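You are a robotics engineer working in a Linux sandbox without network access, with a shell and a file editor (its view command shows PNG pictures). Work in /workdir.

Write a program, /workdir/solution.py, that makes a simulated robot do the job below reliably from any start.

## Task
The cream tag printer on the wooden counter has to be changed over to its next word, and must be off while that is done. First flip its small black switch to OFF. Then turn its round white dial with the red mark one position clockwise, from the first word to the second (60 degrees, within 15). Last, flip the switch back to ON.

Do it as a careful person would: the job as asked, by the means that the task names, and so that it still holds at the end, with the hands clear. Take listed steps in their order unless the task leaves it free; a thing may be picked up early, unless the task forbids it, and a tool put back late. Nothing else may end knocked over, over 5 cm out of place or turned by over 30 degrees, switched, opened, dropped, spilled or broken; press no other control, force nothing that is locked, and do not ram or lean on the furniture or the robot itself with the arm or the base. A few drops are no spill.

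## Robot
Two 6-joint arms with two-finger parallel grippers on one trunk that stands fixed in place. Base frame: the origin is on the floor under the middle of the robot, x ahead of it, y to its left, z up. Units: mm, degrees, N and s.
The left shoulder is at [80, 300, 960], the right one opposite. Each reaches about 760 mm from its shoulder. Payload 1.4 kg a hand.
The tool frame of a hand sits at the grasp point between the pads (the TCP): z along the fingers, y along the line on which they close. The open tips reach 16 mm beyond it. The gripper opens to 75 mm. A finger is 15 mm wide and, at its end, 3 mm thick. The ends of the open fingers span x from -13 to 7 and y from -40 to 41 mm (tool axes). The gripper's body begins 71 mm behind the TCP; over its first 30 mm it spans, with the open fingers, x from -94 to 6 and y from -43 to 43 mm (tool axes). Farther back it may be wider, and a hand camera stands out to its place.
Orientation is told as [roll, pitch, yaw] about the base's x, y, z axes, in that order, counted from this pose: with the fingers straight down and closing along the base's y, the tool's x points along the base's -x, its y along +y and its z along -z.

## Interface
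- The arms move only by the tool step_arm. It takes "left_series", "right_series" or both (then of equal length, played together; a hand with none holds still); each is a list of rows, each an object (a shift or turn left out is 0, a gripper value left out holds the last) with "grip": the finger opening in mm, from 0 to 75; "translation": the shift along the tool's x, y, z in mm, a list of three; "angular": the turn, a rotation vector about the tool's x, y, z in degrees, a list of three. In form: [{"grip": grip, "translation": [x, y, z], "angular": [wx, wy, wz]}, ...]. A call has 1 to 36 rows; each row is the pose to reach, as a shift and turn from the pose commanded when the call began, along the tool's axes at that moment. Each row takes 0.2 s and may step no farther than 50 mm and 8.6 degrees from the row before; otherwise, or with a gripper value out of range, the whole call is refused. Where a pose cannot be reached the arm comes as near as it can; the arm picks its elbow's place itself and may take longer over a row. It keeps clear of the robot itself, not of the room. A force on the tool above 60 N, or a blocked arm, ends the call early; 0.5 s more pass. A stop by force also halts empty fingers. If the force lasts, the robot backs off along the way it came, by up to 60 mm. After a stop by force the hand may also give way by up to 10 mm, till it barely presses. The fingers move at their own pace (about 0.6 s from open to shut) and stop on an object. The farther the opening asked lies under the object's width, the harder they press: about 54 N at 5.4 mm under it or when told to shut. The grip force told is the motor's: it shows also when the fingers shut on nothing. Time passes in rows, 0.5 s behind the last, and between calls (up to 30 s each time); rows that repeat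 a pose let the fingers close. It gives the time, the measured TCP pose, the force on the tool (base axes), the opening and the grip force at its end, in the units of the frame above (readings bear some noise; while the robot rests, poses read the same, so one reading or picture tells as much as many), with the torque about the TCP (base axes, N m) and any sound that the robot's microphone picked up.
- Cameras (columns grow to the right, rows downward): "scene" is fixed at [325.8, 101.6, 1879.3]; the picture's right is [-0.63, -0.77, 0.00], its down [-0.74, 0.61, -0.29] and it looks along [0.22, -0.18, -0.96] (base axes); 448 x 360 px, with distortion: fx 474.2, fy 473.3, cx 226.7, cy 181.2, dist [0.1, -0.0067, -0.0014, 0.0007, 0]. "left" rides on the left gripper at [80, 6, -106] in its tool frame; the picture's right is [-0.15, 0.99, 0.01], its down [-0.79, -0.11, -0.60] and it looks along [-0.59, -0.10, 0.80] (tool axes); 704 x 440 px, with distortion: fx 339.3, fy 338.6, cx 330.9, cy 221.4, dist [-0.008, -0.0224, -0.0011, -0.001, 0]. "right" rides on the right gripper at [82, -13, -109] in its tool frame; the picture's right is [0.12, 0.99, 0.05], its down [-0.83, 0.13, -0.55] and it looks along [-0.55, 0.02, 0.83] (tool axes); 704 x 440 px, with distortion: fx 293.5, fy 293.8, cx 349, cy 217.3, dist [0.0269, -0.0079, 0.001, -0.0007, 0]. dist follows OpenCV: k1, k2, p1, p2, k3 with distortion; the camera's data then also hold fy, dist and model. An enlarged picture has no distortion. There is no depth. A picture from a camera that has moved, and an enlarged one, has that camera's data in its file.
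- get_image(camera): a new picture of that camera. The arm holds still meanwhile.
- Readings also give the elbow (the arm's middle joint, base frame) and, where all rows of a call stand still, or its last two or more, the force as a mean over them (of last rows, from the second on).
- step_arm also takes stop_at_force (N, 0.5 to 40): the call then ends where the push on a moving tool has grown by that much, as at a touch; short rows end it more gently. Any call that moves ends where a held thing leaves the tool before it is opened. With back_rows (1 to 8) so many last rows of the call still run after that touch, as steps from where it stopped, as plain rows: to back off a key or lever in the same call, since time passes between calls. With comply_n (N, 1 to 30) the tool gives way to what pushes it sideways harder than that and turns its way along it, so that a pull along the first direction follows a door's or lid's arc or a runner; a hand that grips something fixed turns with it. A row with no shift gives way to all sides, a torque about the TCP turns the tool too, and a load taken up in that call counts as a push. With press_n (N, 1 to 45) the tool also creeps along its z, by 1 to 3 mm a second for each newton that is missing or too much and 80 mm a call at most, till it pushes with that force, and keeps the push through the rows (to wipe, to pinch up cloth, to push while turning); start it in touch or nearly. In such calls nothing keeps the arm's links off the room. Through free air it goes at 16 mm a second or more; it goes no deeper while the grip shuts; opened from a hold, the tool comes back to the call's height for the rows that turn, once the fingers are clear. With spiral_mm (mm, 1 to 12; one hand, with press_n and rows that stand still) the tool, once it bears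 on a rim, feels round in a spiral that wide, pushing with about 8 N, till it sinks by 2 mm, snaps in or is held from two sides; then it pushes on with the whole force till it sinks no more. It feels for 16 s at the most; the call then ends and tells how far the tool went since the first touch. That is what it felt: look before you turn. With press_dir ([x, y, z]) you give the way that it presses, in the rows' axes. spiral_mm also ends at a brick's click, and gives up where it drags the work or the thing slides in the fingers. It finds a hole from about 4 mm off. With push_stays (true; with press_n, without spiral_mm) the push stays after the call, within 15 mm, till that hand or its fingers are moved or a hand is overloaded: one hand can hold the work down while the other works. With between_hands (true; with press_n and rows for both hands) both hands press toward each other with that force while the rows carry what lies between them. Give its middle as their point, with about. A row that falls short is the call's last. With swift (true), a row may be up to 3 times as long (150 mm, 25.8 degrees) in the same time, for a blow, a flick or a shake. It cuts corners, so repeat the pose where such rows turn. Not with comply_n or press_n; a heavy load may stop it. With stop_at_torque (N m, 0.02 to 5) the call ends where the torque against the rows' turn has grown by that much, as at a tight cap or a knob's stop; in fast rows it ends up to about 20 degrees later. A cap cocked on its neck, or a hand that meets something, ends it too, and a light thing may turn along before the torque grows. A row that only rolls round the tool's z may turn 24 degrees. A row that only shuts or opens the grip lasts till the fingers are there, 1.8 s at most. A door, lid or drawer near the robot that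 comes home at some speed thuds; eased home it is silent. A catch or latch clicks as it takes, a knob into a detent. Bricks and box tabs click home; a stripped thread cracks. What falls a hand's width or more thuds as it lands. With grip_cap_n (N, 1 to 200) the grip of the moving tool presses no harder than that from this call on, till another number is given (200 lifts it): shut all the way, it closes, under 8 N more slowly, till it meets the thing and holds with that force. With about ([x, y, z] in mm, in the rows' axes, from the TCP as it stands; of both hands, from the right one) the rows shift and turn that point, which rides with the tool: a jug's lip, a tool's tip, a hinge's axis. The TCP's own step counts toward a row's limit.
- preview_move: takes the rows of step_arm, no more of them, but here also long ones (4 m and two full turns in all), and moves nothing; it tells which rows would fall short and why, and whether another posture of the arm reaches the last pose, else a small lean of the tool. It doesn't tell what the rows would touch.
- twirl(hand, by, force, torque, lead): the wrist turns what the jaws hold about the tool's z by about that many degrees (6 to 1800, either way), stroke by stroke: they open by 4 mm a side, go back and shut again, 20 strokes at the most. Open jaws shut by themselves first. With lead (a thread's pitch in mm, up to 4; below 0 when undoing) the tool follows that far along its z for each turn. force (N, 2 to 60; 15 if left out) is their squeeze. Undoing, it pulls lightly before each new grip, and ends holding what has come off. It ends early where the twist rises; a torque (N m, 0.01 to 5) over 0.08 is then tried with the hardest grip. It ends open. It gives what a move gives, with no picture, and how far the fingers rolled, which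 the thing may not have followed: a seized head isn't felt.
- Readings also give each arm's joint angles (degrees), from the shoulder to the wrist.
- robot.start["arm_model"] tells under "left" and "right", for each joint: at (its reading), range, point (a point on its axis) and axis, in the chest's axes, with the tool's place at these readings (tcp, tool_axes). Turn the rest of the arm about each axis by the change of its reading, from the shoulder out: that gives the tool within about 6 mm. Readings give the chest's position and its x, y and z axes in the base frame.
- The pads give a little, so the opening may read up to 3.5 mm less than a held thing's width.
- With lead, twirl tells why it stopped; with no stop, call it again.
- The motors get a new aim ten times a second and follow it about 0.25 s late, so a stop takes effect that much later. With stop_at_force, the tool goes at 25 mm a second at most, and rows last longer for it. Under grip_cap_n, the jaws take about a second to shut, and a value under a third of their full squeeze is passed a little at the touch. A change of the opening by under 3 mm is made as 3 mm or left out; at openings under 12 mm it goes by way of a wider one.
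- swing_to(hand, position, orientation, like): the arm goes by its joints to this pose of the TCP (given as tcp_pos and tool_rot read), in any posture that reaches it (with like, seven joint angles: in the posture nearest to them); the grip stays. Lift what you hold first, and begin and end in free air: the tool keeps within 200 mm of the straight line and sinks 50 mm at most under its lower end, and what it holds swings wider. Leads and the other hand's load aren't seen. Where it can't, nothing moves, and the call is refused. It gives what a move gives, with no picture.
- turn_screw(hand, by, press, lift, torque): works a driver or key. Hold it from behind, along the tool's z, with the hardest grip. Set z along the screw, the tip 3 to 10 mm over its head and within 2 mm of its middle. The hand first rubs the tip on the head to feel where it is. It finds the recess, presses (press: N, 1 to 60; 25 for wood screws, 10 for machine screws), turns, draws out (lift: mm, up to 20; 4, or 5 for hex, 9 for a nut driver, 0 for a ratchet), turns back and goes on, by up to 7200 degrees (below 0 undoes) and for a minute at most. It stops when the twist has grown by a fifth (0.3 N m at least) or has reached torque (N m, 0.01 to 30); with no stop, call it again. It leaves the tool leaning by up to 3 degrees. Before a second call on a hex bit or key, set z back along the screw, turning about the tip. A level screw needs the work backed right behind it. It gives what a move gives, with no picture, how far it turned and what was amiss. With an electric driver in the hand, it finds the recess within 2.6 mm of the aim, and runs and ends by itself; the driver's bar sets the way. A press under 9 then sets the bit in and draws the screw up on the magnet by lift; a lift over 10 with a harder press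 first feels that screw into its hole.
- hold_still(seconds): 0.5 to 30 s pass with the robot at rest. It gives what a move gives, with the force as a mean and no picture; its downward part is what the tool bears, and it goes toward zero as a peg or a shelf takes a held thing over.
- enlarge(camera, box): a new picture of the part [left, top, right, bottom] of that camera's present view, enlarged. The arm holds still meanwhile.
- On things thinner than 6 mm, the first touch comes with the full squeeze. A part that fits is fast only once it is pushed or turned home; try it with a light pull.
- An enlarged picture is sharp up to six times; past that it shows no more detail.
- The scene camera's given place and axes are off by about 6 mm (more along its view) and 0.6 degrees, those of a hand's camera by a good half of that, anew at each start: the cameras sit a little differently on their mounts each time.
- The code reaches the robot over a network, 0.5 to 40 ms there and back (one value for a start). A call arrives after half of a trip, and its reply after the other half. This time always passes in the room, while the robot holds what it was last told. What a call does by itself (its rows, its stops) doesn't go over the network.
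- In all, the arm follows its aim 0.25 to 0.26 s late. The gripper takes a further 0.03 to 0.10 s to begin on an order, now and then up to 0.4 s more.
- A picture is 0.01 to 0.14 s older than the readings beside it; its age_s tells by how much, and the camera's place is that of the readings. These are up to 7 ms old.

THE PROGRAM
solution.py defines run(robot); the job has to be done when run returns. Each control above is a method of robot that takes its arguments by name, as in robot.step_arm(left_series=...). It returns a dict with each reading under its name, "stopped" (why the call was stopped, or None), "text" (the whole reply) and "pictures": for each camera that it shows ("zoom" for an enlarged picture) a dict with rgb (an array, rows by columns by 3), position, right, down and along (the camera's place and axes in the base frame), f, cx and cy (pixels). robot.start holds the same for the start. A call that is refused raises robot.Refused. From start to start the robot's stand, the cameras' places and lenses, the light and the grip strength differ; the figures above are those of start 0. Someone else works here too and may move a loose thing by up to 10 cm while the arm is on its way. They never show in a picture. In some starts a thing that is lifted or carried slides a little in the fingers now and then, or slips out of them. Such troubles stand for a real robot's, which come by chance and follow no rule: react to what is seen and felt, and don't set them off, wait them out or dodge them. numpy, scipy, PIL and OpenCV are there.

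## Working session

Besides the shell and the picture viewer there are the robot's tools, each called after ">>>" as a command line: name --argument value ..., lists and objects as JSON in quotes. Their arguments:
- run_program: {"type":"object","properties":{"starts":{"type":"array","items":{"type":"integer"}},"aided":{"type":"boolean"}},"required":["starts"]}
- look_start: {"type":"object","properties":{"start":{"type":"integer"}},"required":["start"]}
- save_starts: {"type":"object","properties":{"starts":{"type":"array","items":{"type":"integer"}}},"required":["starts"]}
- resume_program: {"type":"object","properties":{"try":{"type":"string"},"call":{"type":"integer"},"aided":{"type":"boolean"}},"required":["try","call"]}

Start 0 reads:
time: 0.0
left_tcp_pos: [397.1, 299.5, 885.7]
left_tool_rot: [0.4, -0.2, -0.6]
left_force: [-0.5, -0.8, 0.2]
left_moment: [-0.01, -0.02, 0.0]
left_gripper_width: 75.0
left_grip_force: 0.1
left_joint angles: [0.3, 26.6, 0.0, 93.3, 59.9, 90.4, -0.3]
left_elbow: [198.1, 299.1, 1195.9]
right_tcp_pos: [397.8, -297.0, 884.2]
right_tool_rot: [0.4, -0.2, 0.6]
right_force: [-0.4, -0.4, -0.4]
right_moment: [-0.02, -0.02, 0.01]
right_gripper_width: 75.0
right_grip_force: 0.1
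right_joint angles: [0.3, 26.8, 0.0, 93.4, 59.7, 89.6, -0.2]
right_elbow: [199.0, -299.1, 1195.8]
chest position: [0.2, -0.0, 960.0]
chest axes: [[1.0, 0.0, 0.0], [0.0, 1.0, 0.0], [0.0, 0.0, 1.0]]
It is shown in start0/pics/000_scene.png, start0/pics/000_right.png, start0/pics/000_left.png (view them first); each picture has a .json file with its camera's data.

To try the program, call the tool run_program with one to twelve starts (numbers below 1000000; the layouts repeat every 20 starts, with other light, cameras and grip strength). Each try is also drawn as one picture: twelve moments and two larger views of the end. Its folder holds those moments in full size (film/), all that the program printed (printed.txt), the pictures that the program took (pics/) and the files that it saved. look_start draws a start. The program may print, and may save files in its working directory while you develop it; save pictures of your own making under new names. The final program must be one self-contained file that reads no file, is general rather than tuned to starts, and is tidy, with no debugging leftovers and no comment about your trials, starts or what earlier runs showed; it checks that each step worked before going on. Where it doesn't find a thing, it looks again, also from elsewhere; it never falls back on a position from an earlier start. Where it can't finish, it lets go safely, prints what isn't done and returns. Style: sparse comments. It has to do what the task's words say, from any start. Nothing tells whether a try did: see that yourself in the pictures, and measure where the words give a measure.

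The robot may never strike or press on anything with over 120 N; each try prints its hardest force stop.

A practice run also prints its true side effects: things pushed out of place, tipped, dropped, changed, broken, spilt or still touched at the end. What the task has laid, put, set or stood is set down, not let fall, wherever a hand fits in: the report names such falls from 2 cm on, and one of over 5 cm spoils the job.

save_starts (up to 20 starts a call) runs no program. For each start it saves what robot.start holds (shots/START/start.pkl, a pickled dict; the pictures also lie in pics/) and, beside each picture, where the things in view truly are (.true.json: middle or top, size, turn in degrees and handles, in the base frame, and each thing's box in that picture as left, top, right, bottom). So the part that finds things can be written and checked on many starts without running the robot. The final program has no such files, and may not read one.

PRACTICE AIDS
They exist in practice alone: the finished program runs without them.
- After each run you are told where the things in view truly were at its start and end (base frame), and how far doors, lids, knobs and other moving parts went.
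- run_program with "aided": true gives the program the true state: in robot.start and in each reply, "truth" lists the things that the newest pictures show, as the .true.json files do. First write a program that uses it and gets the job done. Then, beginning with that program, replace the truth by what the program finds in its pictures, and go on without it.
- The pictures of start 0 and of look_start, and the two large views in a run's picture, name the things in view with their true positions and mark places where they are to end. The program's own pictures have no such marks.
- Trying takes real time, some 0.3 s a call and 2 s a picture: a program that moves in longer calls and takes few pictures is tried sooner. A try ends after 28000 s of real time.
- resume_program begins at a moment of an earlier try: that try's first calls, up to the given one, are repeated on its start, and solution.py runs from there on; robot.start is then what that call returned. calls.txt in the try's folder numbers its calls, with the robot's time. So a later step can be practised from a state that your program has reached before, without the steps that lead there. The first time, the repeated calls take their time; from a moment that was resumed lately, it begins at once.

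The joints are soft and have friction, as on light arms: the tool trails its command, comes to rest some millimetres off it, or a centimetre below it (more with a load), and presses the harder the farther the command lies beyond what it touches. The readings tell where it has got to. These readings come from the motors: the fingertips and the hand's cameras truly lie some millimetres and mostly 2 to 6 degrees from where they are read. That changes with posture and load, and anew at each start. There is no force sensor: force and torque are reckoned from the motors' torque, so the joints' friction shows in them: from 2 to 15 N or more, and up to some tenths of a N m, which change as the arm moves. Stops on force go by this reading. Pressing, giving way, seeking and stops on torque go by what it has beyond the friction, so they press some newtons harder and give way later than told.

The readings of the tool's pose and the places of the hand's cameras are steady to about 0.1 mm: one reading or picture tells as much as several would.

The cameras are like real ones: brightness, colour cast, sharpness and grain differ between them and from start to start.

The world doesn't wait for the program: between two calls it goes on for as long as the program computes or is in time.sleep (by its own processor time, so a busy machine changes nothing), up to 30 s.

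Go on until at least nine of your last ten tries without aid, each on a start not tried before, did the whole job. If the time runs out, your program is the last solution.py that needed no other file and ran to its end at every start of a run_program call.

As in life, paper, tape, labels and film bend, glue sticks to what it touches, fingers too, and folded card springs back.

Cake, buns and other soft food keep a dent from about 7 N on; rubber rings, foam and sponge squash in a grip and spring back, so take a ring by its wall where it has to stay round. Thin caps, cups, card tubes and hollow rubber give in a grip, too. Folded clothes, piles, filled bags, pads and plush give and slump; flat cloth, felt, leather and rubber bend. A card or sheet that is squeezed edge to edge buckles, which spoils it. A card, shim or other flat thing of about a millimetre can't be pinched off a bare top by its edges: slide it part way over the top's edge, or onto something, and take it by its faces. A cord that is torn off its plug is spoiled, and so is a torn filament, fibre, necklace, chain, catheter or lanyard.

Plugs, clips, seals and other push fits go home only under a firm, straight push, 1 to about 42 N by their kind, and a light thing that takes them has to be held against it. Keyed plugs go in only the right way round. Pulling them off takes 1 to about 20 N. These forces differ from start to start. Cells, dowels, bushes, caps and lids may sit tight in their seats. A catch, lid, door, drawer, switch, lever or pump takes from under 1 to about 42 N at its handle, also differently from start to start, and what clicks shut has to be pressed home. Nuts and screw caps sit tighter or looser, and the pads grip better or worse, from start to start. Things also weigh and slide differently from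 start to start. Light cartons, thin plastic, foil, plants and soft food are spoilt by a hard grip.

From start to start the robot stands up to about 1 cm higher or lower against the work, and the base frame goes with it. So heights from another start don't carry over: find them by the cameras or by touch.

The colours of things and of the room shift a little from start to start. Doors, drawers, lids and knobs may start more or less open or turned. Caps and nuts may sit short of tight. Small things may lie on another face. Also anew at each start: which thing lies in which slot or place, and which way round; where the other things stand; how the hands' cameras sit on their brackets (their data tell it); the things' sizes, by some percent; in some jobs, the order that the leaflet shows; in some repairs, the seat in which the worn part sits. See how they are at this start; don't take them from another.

```bash
cd /workdir; ls -laR . | head -50; cat start0/pics/*.json
```

```text
.:
total 16
drwxr-xr-x  4 agent agent 4096 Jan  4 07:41 .
drwxr-xr-x 22 root  root  4096 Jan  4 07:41 ..
drwxr-xr-x  2 agent agent 4096 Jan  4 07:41 pics
drwxr-xr-x  3 agent agent 4096 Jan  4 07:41 start0

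./pics:
total 8
drwxr-xr-x 2 agent agent 4096 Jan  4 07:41 .
drwxr-xr-x 4 agent agent 4096 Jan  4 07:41 ..

./start0:
total 12
drwxr-xr-x 3 agent agent 4096 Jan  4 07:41 .
drwxr-xr-x 4 agent agent 4096 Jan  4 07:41 ..
drwxr-xr-x 2 agent agent 4096 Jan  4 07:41 pics

./start0/pics:
total 972
drwxr-xr-x 2 agent agent   4096 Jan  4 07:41 .
drwxr-xr-x 3 agent agent   4096 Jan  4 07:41 ..
-rw-r--r-- 1 agent agent    276 Jan  1  1970 000_left.json
-rw-r--r-- 1 agent agent 301670 Jan  1  1970 000_left.png
-rw-r--r-- 1 agent agent    275 Jan  1  1970 000_right.json
-rw-r--r-- 1 agent agent 402455 Jan  1  1970 000_right.png
-rw-r--r-- 1 agent agent    273 Jan  1  1970 000_scene.json
-rw-r--r-- 1 agent agent 264155 Jan  1  1970 000_scene.png
{"position": [316.0, 306.1, 991.3], "right": [0.1638, 0.9865, -0.0079], "down": [0.7902, -0.1264, 0.5997], "along": [0.5906, -0.1045, -0.8002], "f": 339.3, "cx": 330.9, "cy": 221.4, "fy": 338.6, "dist": [-0.008, -0.0224, -0.0011, -0.001, 0], "model": "radial", "age_s": 0.081}{"position": [315.4, -312.4, 992.3], "right": [-0.1264, 0.9909, -0.0467], "down": [0.8237, 0.1311, 0.5517], "along": [0.5527, 0.0313, -0.8328], "f": 293.5, "cx": 349.0, "cy": 217.3, "fy": 293.8, "dist": [0.0269, -0.0079, 0.001, -0.0007, 0], "model": "radial", "age_s": 0.088}{"position": [325.8, 101.6, 1879.3], "right": [-0.6346, -0.7728, 0.0], "down": [-0.7397, 0.6075, -0.2895], "along": [0.2237, -0.1837, -0.9572], "f": 474.2, "cx": 226.7, "cy": 181.2, "fy": 473.3, "dist": [0.1, -0.0067, -0.0014, 0.0007, 0], "model": "radial", "age_s": 0.098}
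```

View /workdir/start0/pics/000_scene.png

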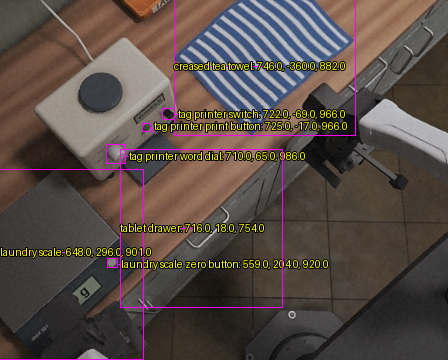

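View /workdir/start0/pics/000_right.png

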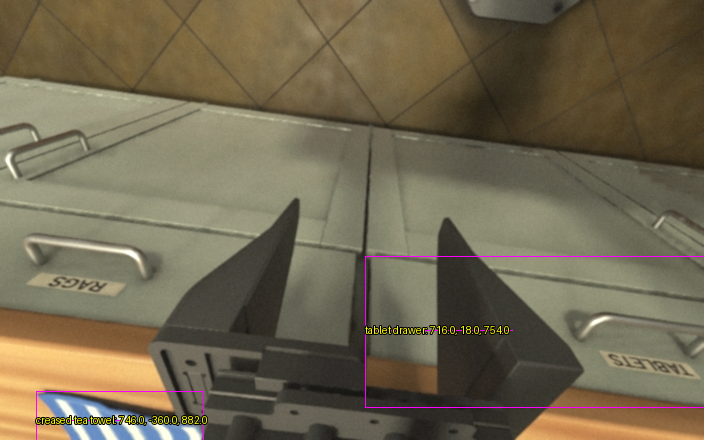

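View /workdir/start0/pics/000_left.png

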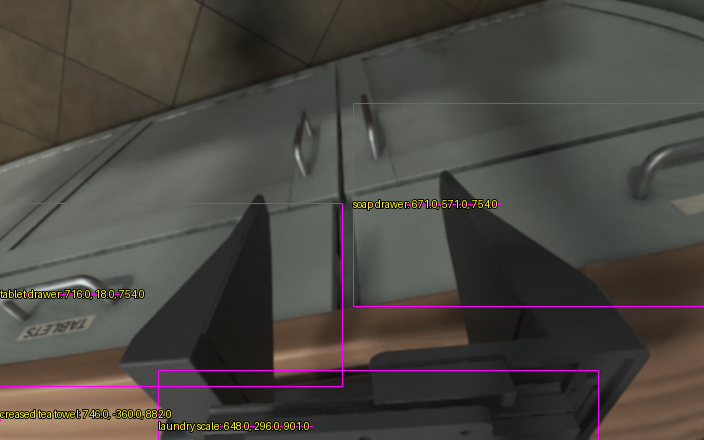

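>>> save_starts --starts '[0,1,2,3,4,5,6,7,8,9,10,11,12,13,14,15,16,17,18,19]'

```text
shots/0: start.pkl, pics/000_scene.true.json, pics/000_right.true.json, pics/000_left.true.json
shots/1: start.pkl, pics/000_scene.true.json, pics/000_right.true.json, pics/000_left.true.json
shots/2: start.pkl, pics/000_scene.true.json, pics/000_right.true.json, pics/000_left.true.json
shots/3: start.pkl, pics/000_scene.true.json, pics/000_right.true.json, pics/000_left.true.json
shots/4: start.pkl, pics/000_scene.true.json, pics/000_right.true.json, pics/000_left.true.json
shots/5: start.pkl, pics/000_scene.true.json, pics/000_right.true.json, pics/000_left.true.json
shots/6: start.pkl, pics/000_scene.true.json, pics/000_right.true.json, pics/000_left.true.json
shots/7: start.pkl, pics/000_scene.true.json, pics/000_right.true.json, pics/000_left.true.json
shots/8: start.pkl, pics/000_scene.true.json, pics/000_right.true.json, pics/000_left.true.json
shots/9: start.pkl, pics/000_scene.true.json, pics/000_right.true.json, pics/000_left.true.json
shots/10: start.pkl, pics/000_scene.true.json, pics/000_right.true.json, pics/000_left.true.json
shots/11: start.pkl, pics/000_scene.true.json, pics/000_right.true.json, pics/000_left.true.json
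shots/12: start.pkl, pics/000_scene.true.json, pics/000_right.true.json, pics/000_left.true.json
shots/13: start.pkl, pics/000_scene.true.json, pics/000_right.true.json, pics/000_left.true.json
shots/14: start.pkl, pics/000_scene.true.json, pics/000_right.true.json, pics/000_left.true.json
shots/15: start.pkl, pics/000_scene.true.json, pics/000_right.true.json, pics/000_left.true.json
shots/16: start.pkl, pics/000_scene.true.json, pics/000_right.true.json, pics/000_left.true.json
shots/17: start.pkl, pics/000_scene.true.json, pics/000_right.true.json, pics/000_left.true.json
shots/18: start.pkl, pics/000_scene.true.json, pics/000_right.true.json, pics/000_left.true.json
shots/19: start.pkl, pics/000_scene.true.json, pics/000_right.true.json, pics/000_left.true.json
```

>>> look_start --start 1

```text
time: 0.0
left_tcp_pos: [399.1, 299.5, 884.8]
left_tool_rot: [0.3, -0.5, -0.6]
left_force: [-0.3, -0.6, -0.3]
left_moment: [0.01, 0.0, 0.0]
left_gripper_width: 75.0
left_grip_force: 0.0
left_joint angles: [0.3, 26.7, 0.0, 93.2, 59.5, 90.3, -0.3]
left_elbow: [199.2, 298.9, 1196.1]
right_tcp_pos: [398.9, -299.4, 884.2]
right_tool_rot: [0.4, -0.5, 0.3]
right_force: [0.0, 0.3, -0.5]
right_moment: [0.02, -0.02, 0.0]
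right_gripper_width: 75.0
right_grip_force: 0.0
right_joint angles: [0.0, 26.8, 0.0, 93.3, 59.5, 89.6, -0.3]
right_elbow: [198.9, -300.1, 1196.0]
chest position: [-0.1, -0.0, 960.0]
chest axes: [[1.0, 0.0, 0.0], [0.0, 1.0, 0.0], [0.0, 0.0, 1.0]]
pictures: runs/002_start1/pics/000_scene.png, runs/002_start1/pics/000_right.png, runs/002_start1/pics/000_left.png
```

```bash
cd /workdir; ls shots/0 shots/0/pics; cat shots/0/pics/000_scene.true.json; nproc; python3 -c "
import pickle,cv2,scipy,numpy
print(cv2.__version__,scipy.__version__,numpy.__version__)
s=pickle.load(open('shots/0/start.pkl','rb'))
for k,v in s.items():
    if k=='pictures':
        for c,p in v.items(): print(c,{a:(b if a!='rgb' else b.shape) for a,b in p.items()})
    else: print(k,repr(v))
"
python3 -c "
import json
for i in range(20):
    t=json.load(open(f'/workdir/shots/{i}/pics/000_scene.true.json'))
    print(i)
    for o in (t if isinstance(t,list) else t['things']): print('   ',o)
" | head -60
```

```text
shots/0:
pics
start.pkl

shots/0/pics:
000_left.json
000_left.png
000_left.true.json
000_right.json
000_right.png
000_right.true.json
000_scene.json
000_scene.png
000_scene.true.json
{"time_s": 0.0, "things": [{"name": "tag printer switch", "centre": [722.0, -69.0, 966.0], "handles": [[715.0, -70.0, 970.0]], "moves": "turns", "axis": [-0.08, 1.0, 0.0], "pivot": [733.0, -68.0, 961.0], "now": 50.0, "shut_open": [0.0, 50.0], "box": [162, 108, 174, 119]}, {"name": "tag printer word dial", "centre": [710.0, 65.0, 986.0], "handles": [[706.0, 65.0, 986.0]], "moves": "turns", "axis": [1.0, 0.08, 0.0], "pivot": [722.0, 66.0, 986.0], "now": 0.0, "shut_open": [0.0, 180.0], "box": [106, 144, 125, 163]}, {"name": "laundry scale zero button", "centre": [559.0, 204.0, 920.0], "handles": [[559.0, 204.0, 923.0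]], "moves": "slides", "axis": [0.0, 0.0, -1.0], "now": -0.0, "shut_open": [0.0, 3.0], "box": [107, 258, 117, 267]}, {"name": "laundry scale", "centre": [648.0, 296.0, 901.0], "size": [260.0, 270.0, 40.0], "yaw": -85.0, "tilt": 0, "foot_top_z": [881.0, 921.0], "box": [-5, 169, 143, 359]}, {"name": "creased tea towel", "centre": [746.0, -360.0, 882.0], "corners": [[624.0, -533.0, 882.0], [886.0, -521.0, 882.0], [859.0, -182.0, 882.0], [597.0, -194.0, 882.0]], "top_z": 884.0, "own_corners": [[597.0, -194.0, 882.0], [624.0, -533.0, 882.0], [886.0, -521.0, 882.0], [859.0, -182.0, 882.0]], "lies_open": 1.0, "box": [174, -2, 355, 135]}, {"name": "soap drawer", "centre": [671.0, 571.0, 754.0], "handles": [[452.0, 554.0, 790.0]], "moves": "slides", "axis": [-1.0, -0.08, 0.0], "now": 0.0, "shut_open": [0.0, 368.0]}, {"name": "tag printer print button", "centre": [725.0, -17.0, 966.0], "handles": [[722.0, -17.0, 966.0]], "moves": "slides", "axis": [1.0, 0.08, 0.0], "now": -0.0, "shut_open": [0.0, 3.0], "box": [142, 123, 150, 131]}, {"name": "tablet drawer", "centre": [716.0, 18.0, 754.0], "handles": [[497.0, 1.0, 790.0]], "moves": "slides", "axis": [-1.0, -0.08, 0.0], "now": 0.0, "shut_open": [0.0, 368.0], "box": [120, 149, 282, 307]}]}2
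4.12.0 1.16.1 2.3.5
stopped None
text 'time: 0.0\nleft_tcp_pos: [397.1, 299.5, 885.7]\nleft_tool_rot: [0.4, -0.2, -0.6]\nleft_force: [-0.5, -0.8, 0.2]\nleft_moment: [-0.01, -0.02, 0.0]\nleft_gripper_width: 75.0\nleft_grip_force: 0.1\nleft_joint angles: [0.3, 26.6, 0.0, 93.3, 59.9, 90.4, -0.3]\nleft_elbow: [198.1, 299.1, 1195.9]\nright_tcp_pos: [397.8, -297.0, 884.2]\nright_tool_rot: [0.4, -0.2, 0.6]\nright_force: [-0.4, -0.4, -0.4]\nright_moment: [-0.02, -0.02, 0.01]\nright_gripper_width: 75.0\nright_grip_force: 0.1\nright_joint angles: [0.3, 26.8, 0.0, 93.4, 59.7, 89.6, -0.2]\nright_elbow: [199.0, -299.1, 1195.8]\nchest position: [0.2, -0.0, 960.0]\nchest axes: [[1.0, 0.0, 0.0], [0.0, 1.0, 0.0], [0.0, 0.0, 1.0]]'
time 0.0
left_tcp_pos [397.1, 299.5, 885.7]
left_tool_rot [0.4, -0.2, -0.6]
left_force [-0.5, -0.8, 0.2]
left_moment [-0.01, -0.02, 0.0]
left_gripper_width 75.0
left_grip_force 0.1
left_joint angles [0.3, 26.6, 0.0, 93.3, 59.9, 90.4, -0.3]
left_elbow [198.1, 299.1, 1195.9]
right_tcp_pos [397.8, -297.0, 884.2]
right_tool_rot [0.4, -0.2, 0.6]
right_force [-0.4, -0.4, -0.4]
right_moment [-0.02, -0.02, 0.01]
right_gripper_width 75.0
right_grip_force 0.1
right_joint angles [0.3, 26.8, 0.0, 93.4, 59.7, 89.6, -0.2]
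right_elbow [199.0, -299.1, 1195.8]
chest position [0.2, -0.0, 960.0]
chest axes [[1.0, 0.0, 0.0], [0.0, 1.0, 0.0], [0.0, 0.0, 1.0]]
scene {'position': array([ 325.8,  101.6, 1879.3]), 'right': array([-0.6346, -0.7728,  0.    ]), 'down': array([-0.7397,  0.6075, -0.2895]), 'along': array([ 0.2237, -0.1837, -0.9572]), 'f': 474.2, 'cx': 226.7, 'cy': 181.2, 'fy': 473.3, 'dist': array([ 0.1   , -0.0067, -0.0014,  0.0007,  0.    ]), 'model': 'radial', 'age_s': 0.098, 'rgb': (360, 448, 3)}
right {'position': array([ 315.4, -312.4,  992.3]), 'right': array([-0.1264,  0.9909, -0.0467]), 'down': array([0.8237, 0.1311, 0.5517]), 'along': array([ 0.5527,  0.0313, -0.8328]), 'f': 293.5, 'cx': 349.0, 'cy': 217.3, 'fy': 293.8, 'dist': array([ 0.0269, -0.0079,  0.001 , -0.0007,  0.    ]), 'model': 'radial', 'age_s': 0.088, 'rgb': (440, 704, 3)}
left {'position': array([316. , 306.1, 991.3]), 'right': array([ 0.1638,  0.9865, -0.0079]), 'down': array([ 0.7902, -0.1264,  0.5997]), 'along': array([ 0.5906, -0.1045, -0.8002]), 'f': 339.3, 'cx': 330.9, 'cy': 221.4, 'fy': 338.6, 'dist': array([-0.008 , -0.0224, -0.0011, -0.001 ,  0.    ]), 'model': 'radial', 'age_s': 0.081, 'rgb': (440, 704, 3)}
arm_model {'left': {'at': [0.29, 26.6, 0.0, 93.29, 59.92, 90.37, -0.27], 'range': [[-148.0, 173.0], [-88.0, 118.0], [0.0, 0.0], [2.0, 175.0], [-88.0, 88.0], [2.0, 178.0], [-118.0, 118.0]], 'point': [[60.0, 300.0, -40.9], [80.0, 299.9, 0.0], [80.0, 299.9, 0.0], [198.2, 299.3, 236.1], [440.5, 298.0, 166.0], [480.3, 297.9, 92.1], [440.9, 298.3, 56.7]], 'axis': [[0.0, 0.0, -1.0], [0.0051, 1.0, 0.0], [0.0, 0.0, 0.0], [0.0051, 1.0, 0.0], [0.0051, 1.0, 0.0], [1.0, -0.0051, 0.0033], [-0.0033, -0.0065, 1.0]], 'slides': [False, False, False, False, False, False, False], 'tcp': [397.3, 299.6, -74.5], 'tool_axes':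 [[-0.9999, 0.0097, -0.0033], [0.0097, 0.9999, 0.0065], [0.0033, 0.0065, -1.0]]}, 'right': {'at': [0.34, 26.78, 0.0, 93.36, 59.68, 89.56, -0.22], 'range': [[-148.0, 173.0], [-88.0, 118.0], [0.0, 0.0], [2.0, 175.0], [-88.0, 88.0], [2.0, 178.0], [-118.0, 118.0]], 'point': [[60.0, -300.0, -40.9], [80.0, -299.9, 0.0], [80.0, -299.9, 0.0], [199.0, -299.1, 235.7], [441.0, -297.7, 164.6], [480.7, -297.5, 90.7], [441.3, -297.4, 55.3]], 'axis': [[0.0, 0.0, 1.0], [-0.006, 1.0, 0.0], [0.0, 0.0, 0.0], [-0.006, 1.0, 0.0], [-0.006, 1.0, 0.0], [-1.0, -0.006, -0.0032], [0.0031, 0.0078, -1.0]], 'slides': [False, False, False, False, False, False, False], 'tcp': [397.7, -296.9, -75.9], 'tool_axes': [[-0.9999, -0.0098, -0.0032], [-0.0098, 0.9999, 0.0077], [0.0031, 0.0078, -1.0]]}}
0
    {'name': 'tag printer switch', 'centre': [722.0, -69.0, 966.0], 'handles': [[715.0, -70.0, 970.0]], 'moves': 'turns', 'axis': [-0.08, 1.0, 0.0], 'pivot': [733.0, -68.0, 961.0], 'now': 50.0, 'shut_open': [0.0, 50.0], 'box': [162, 108, 174, 119]}
    {'name': 'tag printer word dial', 'centre': [710.0, 65.0, 986.0], 'handles': [[706.0, 65.0, 986.0]], 'moves': 'turns', 'axis': [1.0, 0.08, 0.0], 'pivot': [722.0, 66.0, 986.0], 'now': 0.0, 'shut_open': [0.0, 180.0], 'box': [106, 144, 125, 163]}
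    {'name': 'laundry scale zero button', 'centre': [559.0, 204.0, 920.0], 'handles': [[559.0, 204.0, 923.0]], 'moves': 'slides', 'axis': [0.0, 0.0, -1.0], 'now': -0.0, 'shut_open': [0.0, 3.0], 'box': [107, 258, 117, 267]}
    {'name': 'laundry scale', 'centre': [648.0, 296.0, 901.0], 'size': [260.0, 270.0, 40.0], 'yaw': -85.0, 'tilt': 0, 'foot_top_z': [881.0, 921.0], 'box': [-5, 169, 143, 359]}
    {'name': 'creased tea towel', 'centre': [746.0, -360.0, 882.0], 'corners': [[624.0, -533.0, 882.0], [886.0, -521.0, 882.0], [859.0, -182.0, 882.0], [597.0, -194.0, 882.0]], 'top_z': 884.0, 'own_corners': [[597.0, -194.0, 882.0], [624.0, -533.0, 882.0], [886.0, -521.0, 882.0], [859.0, -182.0, 882.0]], 'lies_open': 1.0, 'box': [174, -2, 355, 135]}
    {'name': 'soap drawer', 'centre': [671.0, 571.0, 754.0], 'handles': [[452.0, 554.0, 790.0]], 'moves': 'slides', 'axis': [-1.0, -0.08, 0.0], 'now': 0.0, 'shut_open': [0.0, 368.0]}
    {'name': 'tag printer print button', 'centre': [725.0, -17.0, 966.0], 'handles': [[722.0, -17.0, 966.0]], 'moves': 'slides', 'axis': [1.0, 0.08, 0.0], 'now': -0.0, 'shut_open': [0.0, 3.0], 'box': [142, 123, 150, 131]}
    {'name': 'tablet drawer', 'centre': [716.0, 18.0, 754.0], 'handles': [[497.0, 1.0, 790.0]], 'moves': 'slides', 'axis': [-1.0, -0.08, 0.0], 'now': 0.0, 'shut_open': [0.0, 368.0], 'box': [120, 149, 282, 307]}
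1
    {'name': 'tag printer switch', 'centre': [743.0, -85.0, 959.0], 'handles': [[736.0, -85.0, 963.0]], 'moves': 'turns', 'axis': [0.05, 1.0, 0.0], 'pivot': [754.0, -86.0, 954.0], 'now': 50.0, 'shut_open': [0.0, 50.0], 'box': [142, 268, 154, 282]}
    {'name': 'tag printer word dial', 'centre': [748.0, 50.0, 979.0], 'handles': [[744.0, 50.0, 979.0]], 'moves': 'turns', 'axis': [1.0, -0.05, 0.0], 'pivot': [760.0, 49.0, 979.0], 'now': 0.0, 'shut_open': [0.0, 180.0], 'box': [204, 292, 224, 309]}
    {'name': 'laundry scale zero button', 'centre': [615.0, 206.0, 913.0], 'handles': [[615.0, 206.0, 916.0]], 'moves': 'slides', 'axis': [0.0, 0.0, -1.0], 'now': -0.0, 'shut_open': [0.0, 3.0], 'box': [302, 252, 312, 262]}
    {'name': 'laundry scale', 'centre': [716.0, 286.0, 894.0], 'size': [260.0, 270.0, 40.0], 'yaw': -93.0, 'tilt': 0, 'foot_top_z': [874.0, 914.0], 'box': [248, 233, 415, 367]}
    {'name': 'creased tea towel', 'centre': [731.0, -376.0, 875.0], 'corners': [[587.0, -533.0, 875.0], [849.0, -554.0, 875.0], [865.0, -214.0, 875.0], [604.0, -193.0, 875.0]], 'top_z': 877.0, 'own_corners': [[604.0, -193.0, 875.0], [587.0, -533.0, 875.0], [849.0, -554.0, 875.0], [865.0, -214.0, 875.0]], 'lies_open': 1.0, 'box': [-15, 144, 127, 316]}
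    {'name': 'rag drawer', 'centre': [722.0, -552.0, 747.0], 'handles': [[503.0, -542.0, 783.0]], 'moves': 'slides', 'axis': [-1.0, 0.05, 0.0], 'now': -0.0, 'shut_open': [0.0, 368.0], 'box': [-14, 107, 30, 129]}
    {'name': 'tag printer print button', 'centre': [753.0, -34.0, 959.0], 'handles': [[750.0, -34.0, 959.0]], 'moves': 'slides', 'axis': [1.0, -0.05, 0.0], 'now': -0.0, 'shut_open': [0.0, 3.0], 'box': [168, 286, 177, 291]}
2
    {'name': 'tag printer switch', 'centre': [701.0, -90.0, 963.0], 'handles': [[693.0, -89.0, 966.0]], 'moves': 'turns', 'axis': [0.11, 0.99, 0.0], 'pivot': [711.0, -91.0, 958.0], 'now': 50.0, 'shut_open': [0.0, 50.0], 'box': [269, 110, 277, 120]}
    {'name': 'tag printer word dial', 'centre': [714.0, 44.0, 983.0], 'handles': [[710.0, 45.0, 983.0]], 'moves': 'turns', 'axis': [0.99, -0.11, 0.0], 'pivot': [726.0, 43.0, 983.0], 'now': 0.0, 'shut_open': [0.0, 180.0], 'box': [198, 98, 214, 116]}
    {'name': 'laundry scale zero button', 'centre': [591.0, 209.0, 916.0], 'handles': [[591.0, 209.0, 919.0]], 'moves': 'slides', 'axis': [0.0, 0.0, -1.0], 'now': -0.0, 'shut_open': [0.0, 3.0], 'box': [125, 176, 135, 185]}
    {'name': 'creased tea towel', 'centre': [669.0, -380.0, 878.0], 'corners': [[516.0, -527.0, 879.0], [776.0, -564.0, 879.0], [814.0, -226.0, 879.0], [554.0, -189.0, 879.0]], 'top_z': 881.0, 'own_corners': [[554.0, -189.0, 879.0], [516.0, -527.0, 879.0], [776.0, -564.0, 879.0], [814.0, -226.0, 879.0]], 'lies_open': 1.0, 'box': [323, 79, 465, 198]}
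    {'name': 'laundry scale', 'centre': [697.0, 282.0, 898.0], 'size': [260.0, 270.0, 40.0], 'yaw': -96.0, 'tilt': 0, 'foot_top_z': [878.0, 918.0], 'box': [21, 77, 165, 204]}
    {'name': 'rag drawer', 'centre': [650.0, -555.0, 751.0], 'handles': [[431.0, -531.0, 787.0]], 'moves': 'slides', 'axis': [-0.99, 0.11, 0.0], 'now': -0.0, 'shut_open': [0.0, 368.0], 'box': [347, 226, 360, 237]}
    {'name': 'tag printer print button', 'centre': [714.0, -39.0, 963.0], 'handles': [[711.0, -39.0, 963.0]], 'moves': 'slides', 'axis': [0.99, -0.11, 0.0], 'now': -0.0, 'shut_open': [0.0, 3.0], 'box': [243, 107, 252, 113]}
3
    {'name': 'tag printer switch', 'centre': [695.0, -71.0, 969.0], 'handles': [[687.0, -71.0, 973.0]], 'moves': 'turns', 'axis': [-0.01, 1.0, 0.0], 'pivot': [706.0, -71.0, 964.0], 'now': 50.0, 'shut_open': [0.0, 50.0], 'box': [231, 136, 238, 144]}
    {'name': 'tag printer word dial', 'centre': [692.0, 64.0, 989.0], 'handles': [[688.0, 64.0, 989.0]], 'moves': 'turns', 'axis': [1.0, 0.01, 0.0], 'pivot': [704.0, 64.0, 989.0], 'now': 0.0, 'shut_open': [0.0, 180.0], 'box': [181, 136, 193, 148]}
    {'name': 'laundry scale zero button', 'centre': [550.0, 212.0, 923.0], 'handles': [[550.0, 212.0, 926.0]], 'moves': 'slides', 'axis': [0.0, 0.0, -1.0], 'now': -0.0, 'shut_open': [0.0, 3.0], 'box': [137, 201, 144, 208]}
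    {'name': 'laundry scale', 'centre': [646.0, 298.0, 904.0], 'size': [260.0, 270.0, 40.0], 'yaw': -89.0, 'tilt': 0, 'foot_top_z': [884.0, 924.0], 'box': [61, 129, 159, 230]}
    {'name': 'creased tea towel', 'centre': [699.0, -363.0, 885.0], 'corners': [[565.0, -527.0, 885.0], [827.0, -533.0, 885.0], [824.0, -193.0, 885.0], [562.0, -187.0, 885.0]], 'top_z': 887.0, 'own_corners': [[562.0, -187.0, 885.0], [565.0, -527.0, 885.0], [827.0, -533.0, 885.0], [824.0, -193.0, 885.0]], 'lies_open': 1.0, 'box': [267, 96, 396, 189]}
    {'name': 'rag drawer', 'centre': [701.0, -539.0, 757.0], 'handles': [[481.0, -541.0, 793.0]], 'moves': 'slides', 'axis': [-1.0, -0.01, 0.0], 'now': -0.0, 'shut_open': [0.0, 368.0], 'box': [302, 191, 452, 221]}
    {'name': 'measuring jug', 'centre': [622.0, 638.0, 956.0], 'size': [152.0, 103.0, 144.0], 'yaw': -179.0, 'tilt': 0, 'foot_top_z': [884.0, 1028.0], 'box': [-6, 193, 5, 224]}
    {'name': 'soap drawer', 'centre': [688.0, 571.0, 757.0], 'handles': [[468.0, 569.0, 793.0]], 'moves': 'slides', 'axis': [-1.0, -0.01, 0.0], 'now': 0.0, 'shut_open': [0.0, 368.0], 'box': [-7, 241, 72, 264]}
    {'name': 'tag printer print button', 'centre': [701.0, -19.0, 969.0], 'handles': [[698.0, -19.0, 969.0]], 'moves': 'slides', 'axis': [1.0, 0.01, 0.0], 'now': -0.0, 'shut_open': [0.0, 3.0], 'box': [213, 137, 220, 141]}
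    {'name': 'tablet drawer', 'centre': [694.0, 16.0, 757.0], 'handles': [[474.0, 14.0, 793.0]], 'moves': 'slides', 'axis': [-1.0, -0.01, 0.0], 'now': 0.0, 'shut_open': [0.0, 368.0], 'box': [134, 210, 301, 242]}
4
    {'name': 'tag printer switch', 'centre': [688.0, -171.0, 958.0], 'handles': [[681.0, -170.0, 962.0]], 'moves': 'turns', 'axis': [0.09, 1.0, 0.0], 'pivot': [699.0, -172.0, 953.0], 'now': 50.0, 'shut_open': [0.0, 50.0], 'box': [112, 157, 125, 166]}
    {'name': 'tag printer word dial', 'centre': [699.0, -36.0, 978.0], 'handles': [[695.0, -36.0, 978.0]], 'moves': 'turns', 'axis': [1.0, -0.09, 0.0], 'pivot': [711.0, -37.0, 978.0], 'now': 0.0, 'shut_open': [0.0, 180.0], 'box': [97, 220, 114, 238]}
    {'name': 'laundry scale zero button', 'centre': [573.0, 126.0, 912.0], 'handles': [[573.0, 126.0, 915.0]], 'moves': 'slides', 'axis': [0.0, 0.0, -1.0], 'now': -0.0, 'shut_open': [0.0, 3.0], 'box': [169, 316, 179, 326]}
    {'name': 'laundry scale', 'centre': [677.0, 202.0, 893.0], 'size': [260.0, 270.0, 40.0], 'yaw': -95.0, 'tilt': 0, 'foot_top_z': [873.0, 913.0], 'box': [42, 285, 197, 364]}
    {'name': 'creased tea towel', 'centre': [663.0, -461.0, 874.0], 'corners': [[513.0, -611.0, 874.0], [773.0, -644.0, 874.0], [804.0, -305.0, 874.0], [544.0, -273.0, 874.0]], 'top_z': 876.0, 'own_corners': [[544.0, -273.0, 874.0], [513.0, -611.0, 874.0], [773.0, -644.0, 874.0], [804.0, -305.0, 874.0]], 'lies_open': 1.0, 'box': [74, -20, 211, 128]}
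    {'name': 'tag printer print button', 'centre': [700.0, -120.0, 958.0], 'handles': [[697.0, -120.0, 958.0]], 'moves': 'slides', 'axis': [1.0, -0.09, 0.0], 'now': -0.0, 'shut_open': [0.0, 3.0], 'box': [107, 182, 113, 192]}
    {'name': 'measuring jug', 'centre': [688.0, 542.0, 948.0], 'size': [158.0, 106.0, 149.0], 'yaw': 175.0, 'tilt': 0, 'foot_top_z': [873.0, 1022.0]}
    {'name': 'tablet drawer', 'centre': [697.0, -84.0, 746.0], 'handles': [[478.0, -64.0, 782.0]], 'moves': 'slides', 'axis': [-1.0, 0.09, 0.0], 'now': 0.0, 'shut_open': [0.0, 368.0], 'box': [212, 204, 229, 258]}
    {'name': 'soap drawer', 'centre': [746.0, 469.0, 746.0], 'handles': [[528.0, 489.0, 782.0]], 'moves': 'slides', 'axis': [-1.0, 0.09, 0.0], 'now': 0.0, 'shut_open': [0.0, 368.0]}
    {'name': 'tag printer', 'centre': [744.0, -96.0, 964.0], 'size': [230.0, 205.0, 182.0], 'yaw': -95.0, 'tilt': 0, 'foot_top_z': [873.0, 1055.0], 'box': [3, 125, 149, 265]}
    {'name': 'rag drawer', 'centre': [647.0, -637.0, 746.0], 'handles': [[428.0, -617.0, 782.0]], 'moves': 'slides', 'axis': [-1.0, 0.09, 0.0], 'now': -0.0, 'shut_open': [0.0, 368.0], 'box': [234, -10, 249, 33]}
5
    {'name': 'tag printer switch', 'centre': [698.0, -62.0, 961.0], 'handles': [[691.0, -63.0, 964.0]], 'moves': 'turns', 'axis': [-0.05, 1.0, 0.0], 'pivot': [709.0, -62.0, 956.0], 'now': 50.0, 'shut_open': [0.0, 50.0], 'box': [311, 123, 322, 134]}
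    {'name': 'tag printer word dial', 'centre': [690.0, 73.0, 981.0], 'handles': [[686.0, 72.0, 981.0]], 'moves': 'turns', 'axis': [1.0, 0.05, 0.0], 'pivot': [702.0, 73.0, 981.0], 'now': 0.0, 'shut_open': [0.0, 180.0], 'box': [257, 82, 274, 99]}
    {'name': 'laundry scale zero button', 'centre': [542.0, 215.0, 914.0], 'handles': [[542.0, 215.0, 917.0]], 'moves': 'slides', 'axis': [0.0, 0.0, -1.0], 'now': -0.0, 'shut_open': [0.0, 3.0], 'box': [170, 111, 178, 119]}
    {'name': 'laundry scale', 'centre': [634.0, 305.0, 896.0], 'size': [260.0, 270.0, 40.0], 'yaw': -87.0, 'tilt': 0, 'foot_top_z': [876.0, 916.0], 'box': [110, 0, 248, 142]}
    {'name': 'creased tea towel', 'centre': [715.0, -353.0, 876.0], 'corners': [[588.0, -523.0, 877.0], [850.0, -518.0, 877.0], [832.0, -178.0, 877.0], [570.0, -184.0, 877.0]], 'top_z': 879.0, 'own_corners': [[570.0, -184.0, 877.0], [588.0, -523.0, 877.0], [850.0, -518.0, 877.0], [832.0, -178.0, 877.0]], 'lies_open': 1.0, 'box': [321, 130, 452, 307]}
    {'name': 'measuring jug', 'centre': [596.0, 643.0, 949.0], 'size': [155.0, 104.0, 146.0], 'yaw': -177.0, 'tilt': 0, 'foot_top_z': [876.0, 1022.0], 'box': [17, -9, 75, 33]}
    {'name': 'soap drawer', 'centre': [664.0, 579.0, 749.0], 'handles': [[445.0, 568.0, 784.0]], 'moves': 'slides', 'axis': [-1.0, -0.05, 0.0], 'now': 0.0, 'shut_open': [0.0, 368.0], 'box': [-12, 22, 149, 144]}
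    {'name': 'rag drawer', 'centre': [724.0, -529.0, 749.0], 'handles': [[505.0, -541.0, 784.0]], 'moves': 'slides', 'axis': [-1.0, -0.05, 0.0], 'now': -0.0, 'shut_open': [0.0, 368.0], 'box': [388, 305, 454, 367]}
    {'name': 'tablet drawer', 'centre': [694.0, 25.0, 749.0], 'handles': [[475.0, 13.0, 784.0]], 'moves': 'slides', 'axis': [-1.0, -0.05, 0.0], 'now': 0.0, 'shut_open': [0.0, 368.0], 'box': [147, 135, 324, 265]}
    {'name': 'tag printer print button', 'centre': [703.0, -10.0, 961.0], 'handles': [[700.0, -10.0, 961.0]], 'moves': 'slides', 'axis': [1.0, 0.05, 0.0], 'now': -0.0, 'shut_open': [0.0, 3.0], 'box': [294, 109, 302, 116]}
6Traceback (most recent call last):
  File "<string>", line 6, in <module>
    for o in (t if isinstance(t,list) else t['things']): print('   ',o)
                                                         ~~~~~^^^^^^^^^
BrokenPipeError: [Errno 32] Broken pipe
```

```bash
cd /workdir; mkdir -p dev; python3 -c "
import pickle,cv2,numpy as np
ims=[]
for i in range(20):
    s=pickle.load(open(f'shots/{i}/start.pkl','rb'))
    im=np.ascontiguousarray(s['pictures']['scene']['rgb'][:,:,::-1])
    cv2.putText(im,str(i),(5,350),0,0.8,(0,255,255),2)
    ims.append(im)
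    p=s['pictures']['scene']; print(i,im.shape,p['position'],p['along'],p['right'],p['f'])
cv2.imwrite('dev/m1.png',np.vstack([np.hstack(ims[r*4:r*4+4]) for r in range(3)]))
cv2.imwrite('dev/m2.png',np.vstack([np.hstack(ims[r*4:r*4+4]) for r in range(3,5)]))
"
```

```text
0 (360, 448, 3) [ 325.8  101.6 1879.3] [ 0.2237 -0.1837 -0.9572] [-0.6346 -0.7728  0.    ] 474.2
1 (360, 448, 3) [ 664.5   22.6 1906.1] [-0.1508 -0.0476 -0.9874] [-0.301   0.9536  0.    ] 478.9
2 (360, 448, 3) [ 262.1    9.5 1867.1] [ 0.3268 -0.0199 -0.9449] [-0.0608 -0.9982  0.    ] 488.5
3 (360, 448, 3) [  84.9   39.1 2169.7] [ 0.3688 -0.0451 -0.9284] [-0.1214 -0.9926  0.    ] 474.2
4 (360, 448, 3) [ 489.9  109.6 1890.9] [ 2.000e-04 -2.674e-01 -9.636e-01] [-1.e+00 -7.e-04  0.e+00] 498.4
5 (360, 448, 3) [ 255.  -157.3 1839.8] [ 0.2456  0.2014 -0.9482] [ 0.6341 -0.7733  0.    ] 447.2
6 (360, 448, 3) [ 493.5  216.2 1883.2] [-0.0021 -0.2882 -0.9576] [-1.      0.0074  0.    ] 488.5
7 (360, 448, 3) [ 423.8  127.2 1887.1] [ 0.1052 -0.1656 -0.9806] [-0.8442 -0.5361  0.    ] 493.4
8 (360, 448, 3) [ 292.7  -95.1 1865.4] [ 0.2225  0.1465 -0.9638] [ 0.55   -0.8352  0.    ] 462.7
9 (360, 448, 3) [ 471.6  -81.7 1899.8] [ 0.0286  0.1557 -0.9874] [ 0.9835 -0.181   0.    ] 493.4
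10 (360, 448, 3) [ 312.  -106.4 1862.1] [ 0.1571  0.1427 -0.9772] [ 0.6724 -0.7402  0.    ] 471.4
11 (360, 448, 3) [ 478.8 -302.7 1841.4] [ 0.0263  0.4695 -0.8826] [ 0.9984 -0.0558  0.    ] 488.5
12 (360, 448, 3) [ 268.6   65.8 1867. ] [ 0.2793 -0.1143 -0.9534] [-0.3786 -0.9256  0.    ] 488.5
13 (360, 448, 3) [ 435.9  137.7 1891.7] [ 0.0878 -0.1288 -0.9878] [-0.8262 -0.5634  0.    ] 478.9
14 (360, 448, 3) [ 272.3   86.7 1853.5] [ 0.2669 -0.1493 -0.9521] [-0.4882 -0.8727  0.    ] 455.1
15 (360, 448, 3) [ 300.3   26.3 1872.7] [ 0.2292 -0.0454 -0.9723] [-0.1942 -0.981   0.    ] 488.5
16 (360, 448, 3) [ 356.2  176.9 1867.4] [ 0.1666 -0.1894 -0.9677] [-0.7509 -0.6604  0.    ] 474.2
17 (360, 448, 3) [ 409.5  -91.4 1890.8] [ 0.1097  0.1078 -0.9881] [ 0.7008 -0.7133  0.    ] 478.9
18 (360, 448, 3) [ 355.5  -30.3 1893.5] [ 0.185   0.1372 -0.9731] [ 0.5956 -0.8033  0.    ] 483.7
19 (360, 448, 3) [ 317.6  157.1 1864.7] [ 0.2326 -0.3077 -0.9226] [-0.7978 -0.6029  0.    ] 493.4
```

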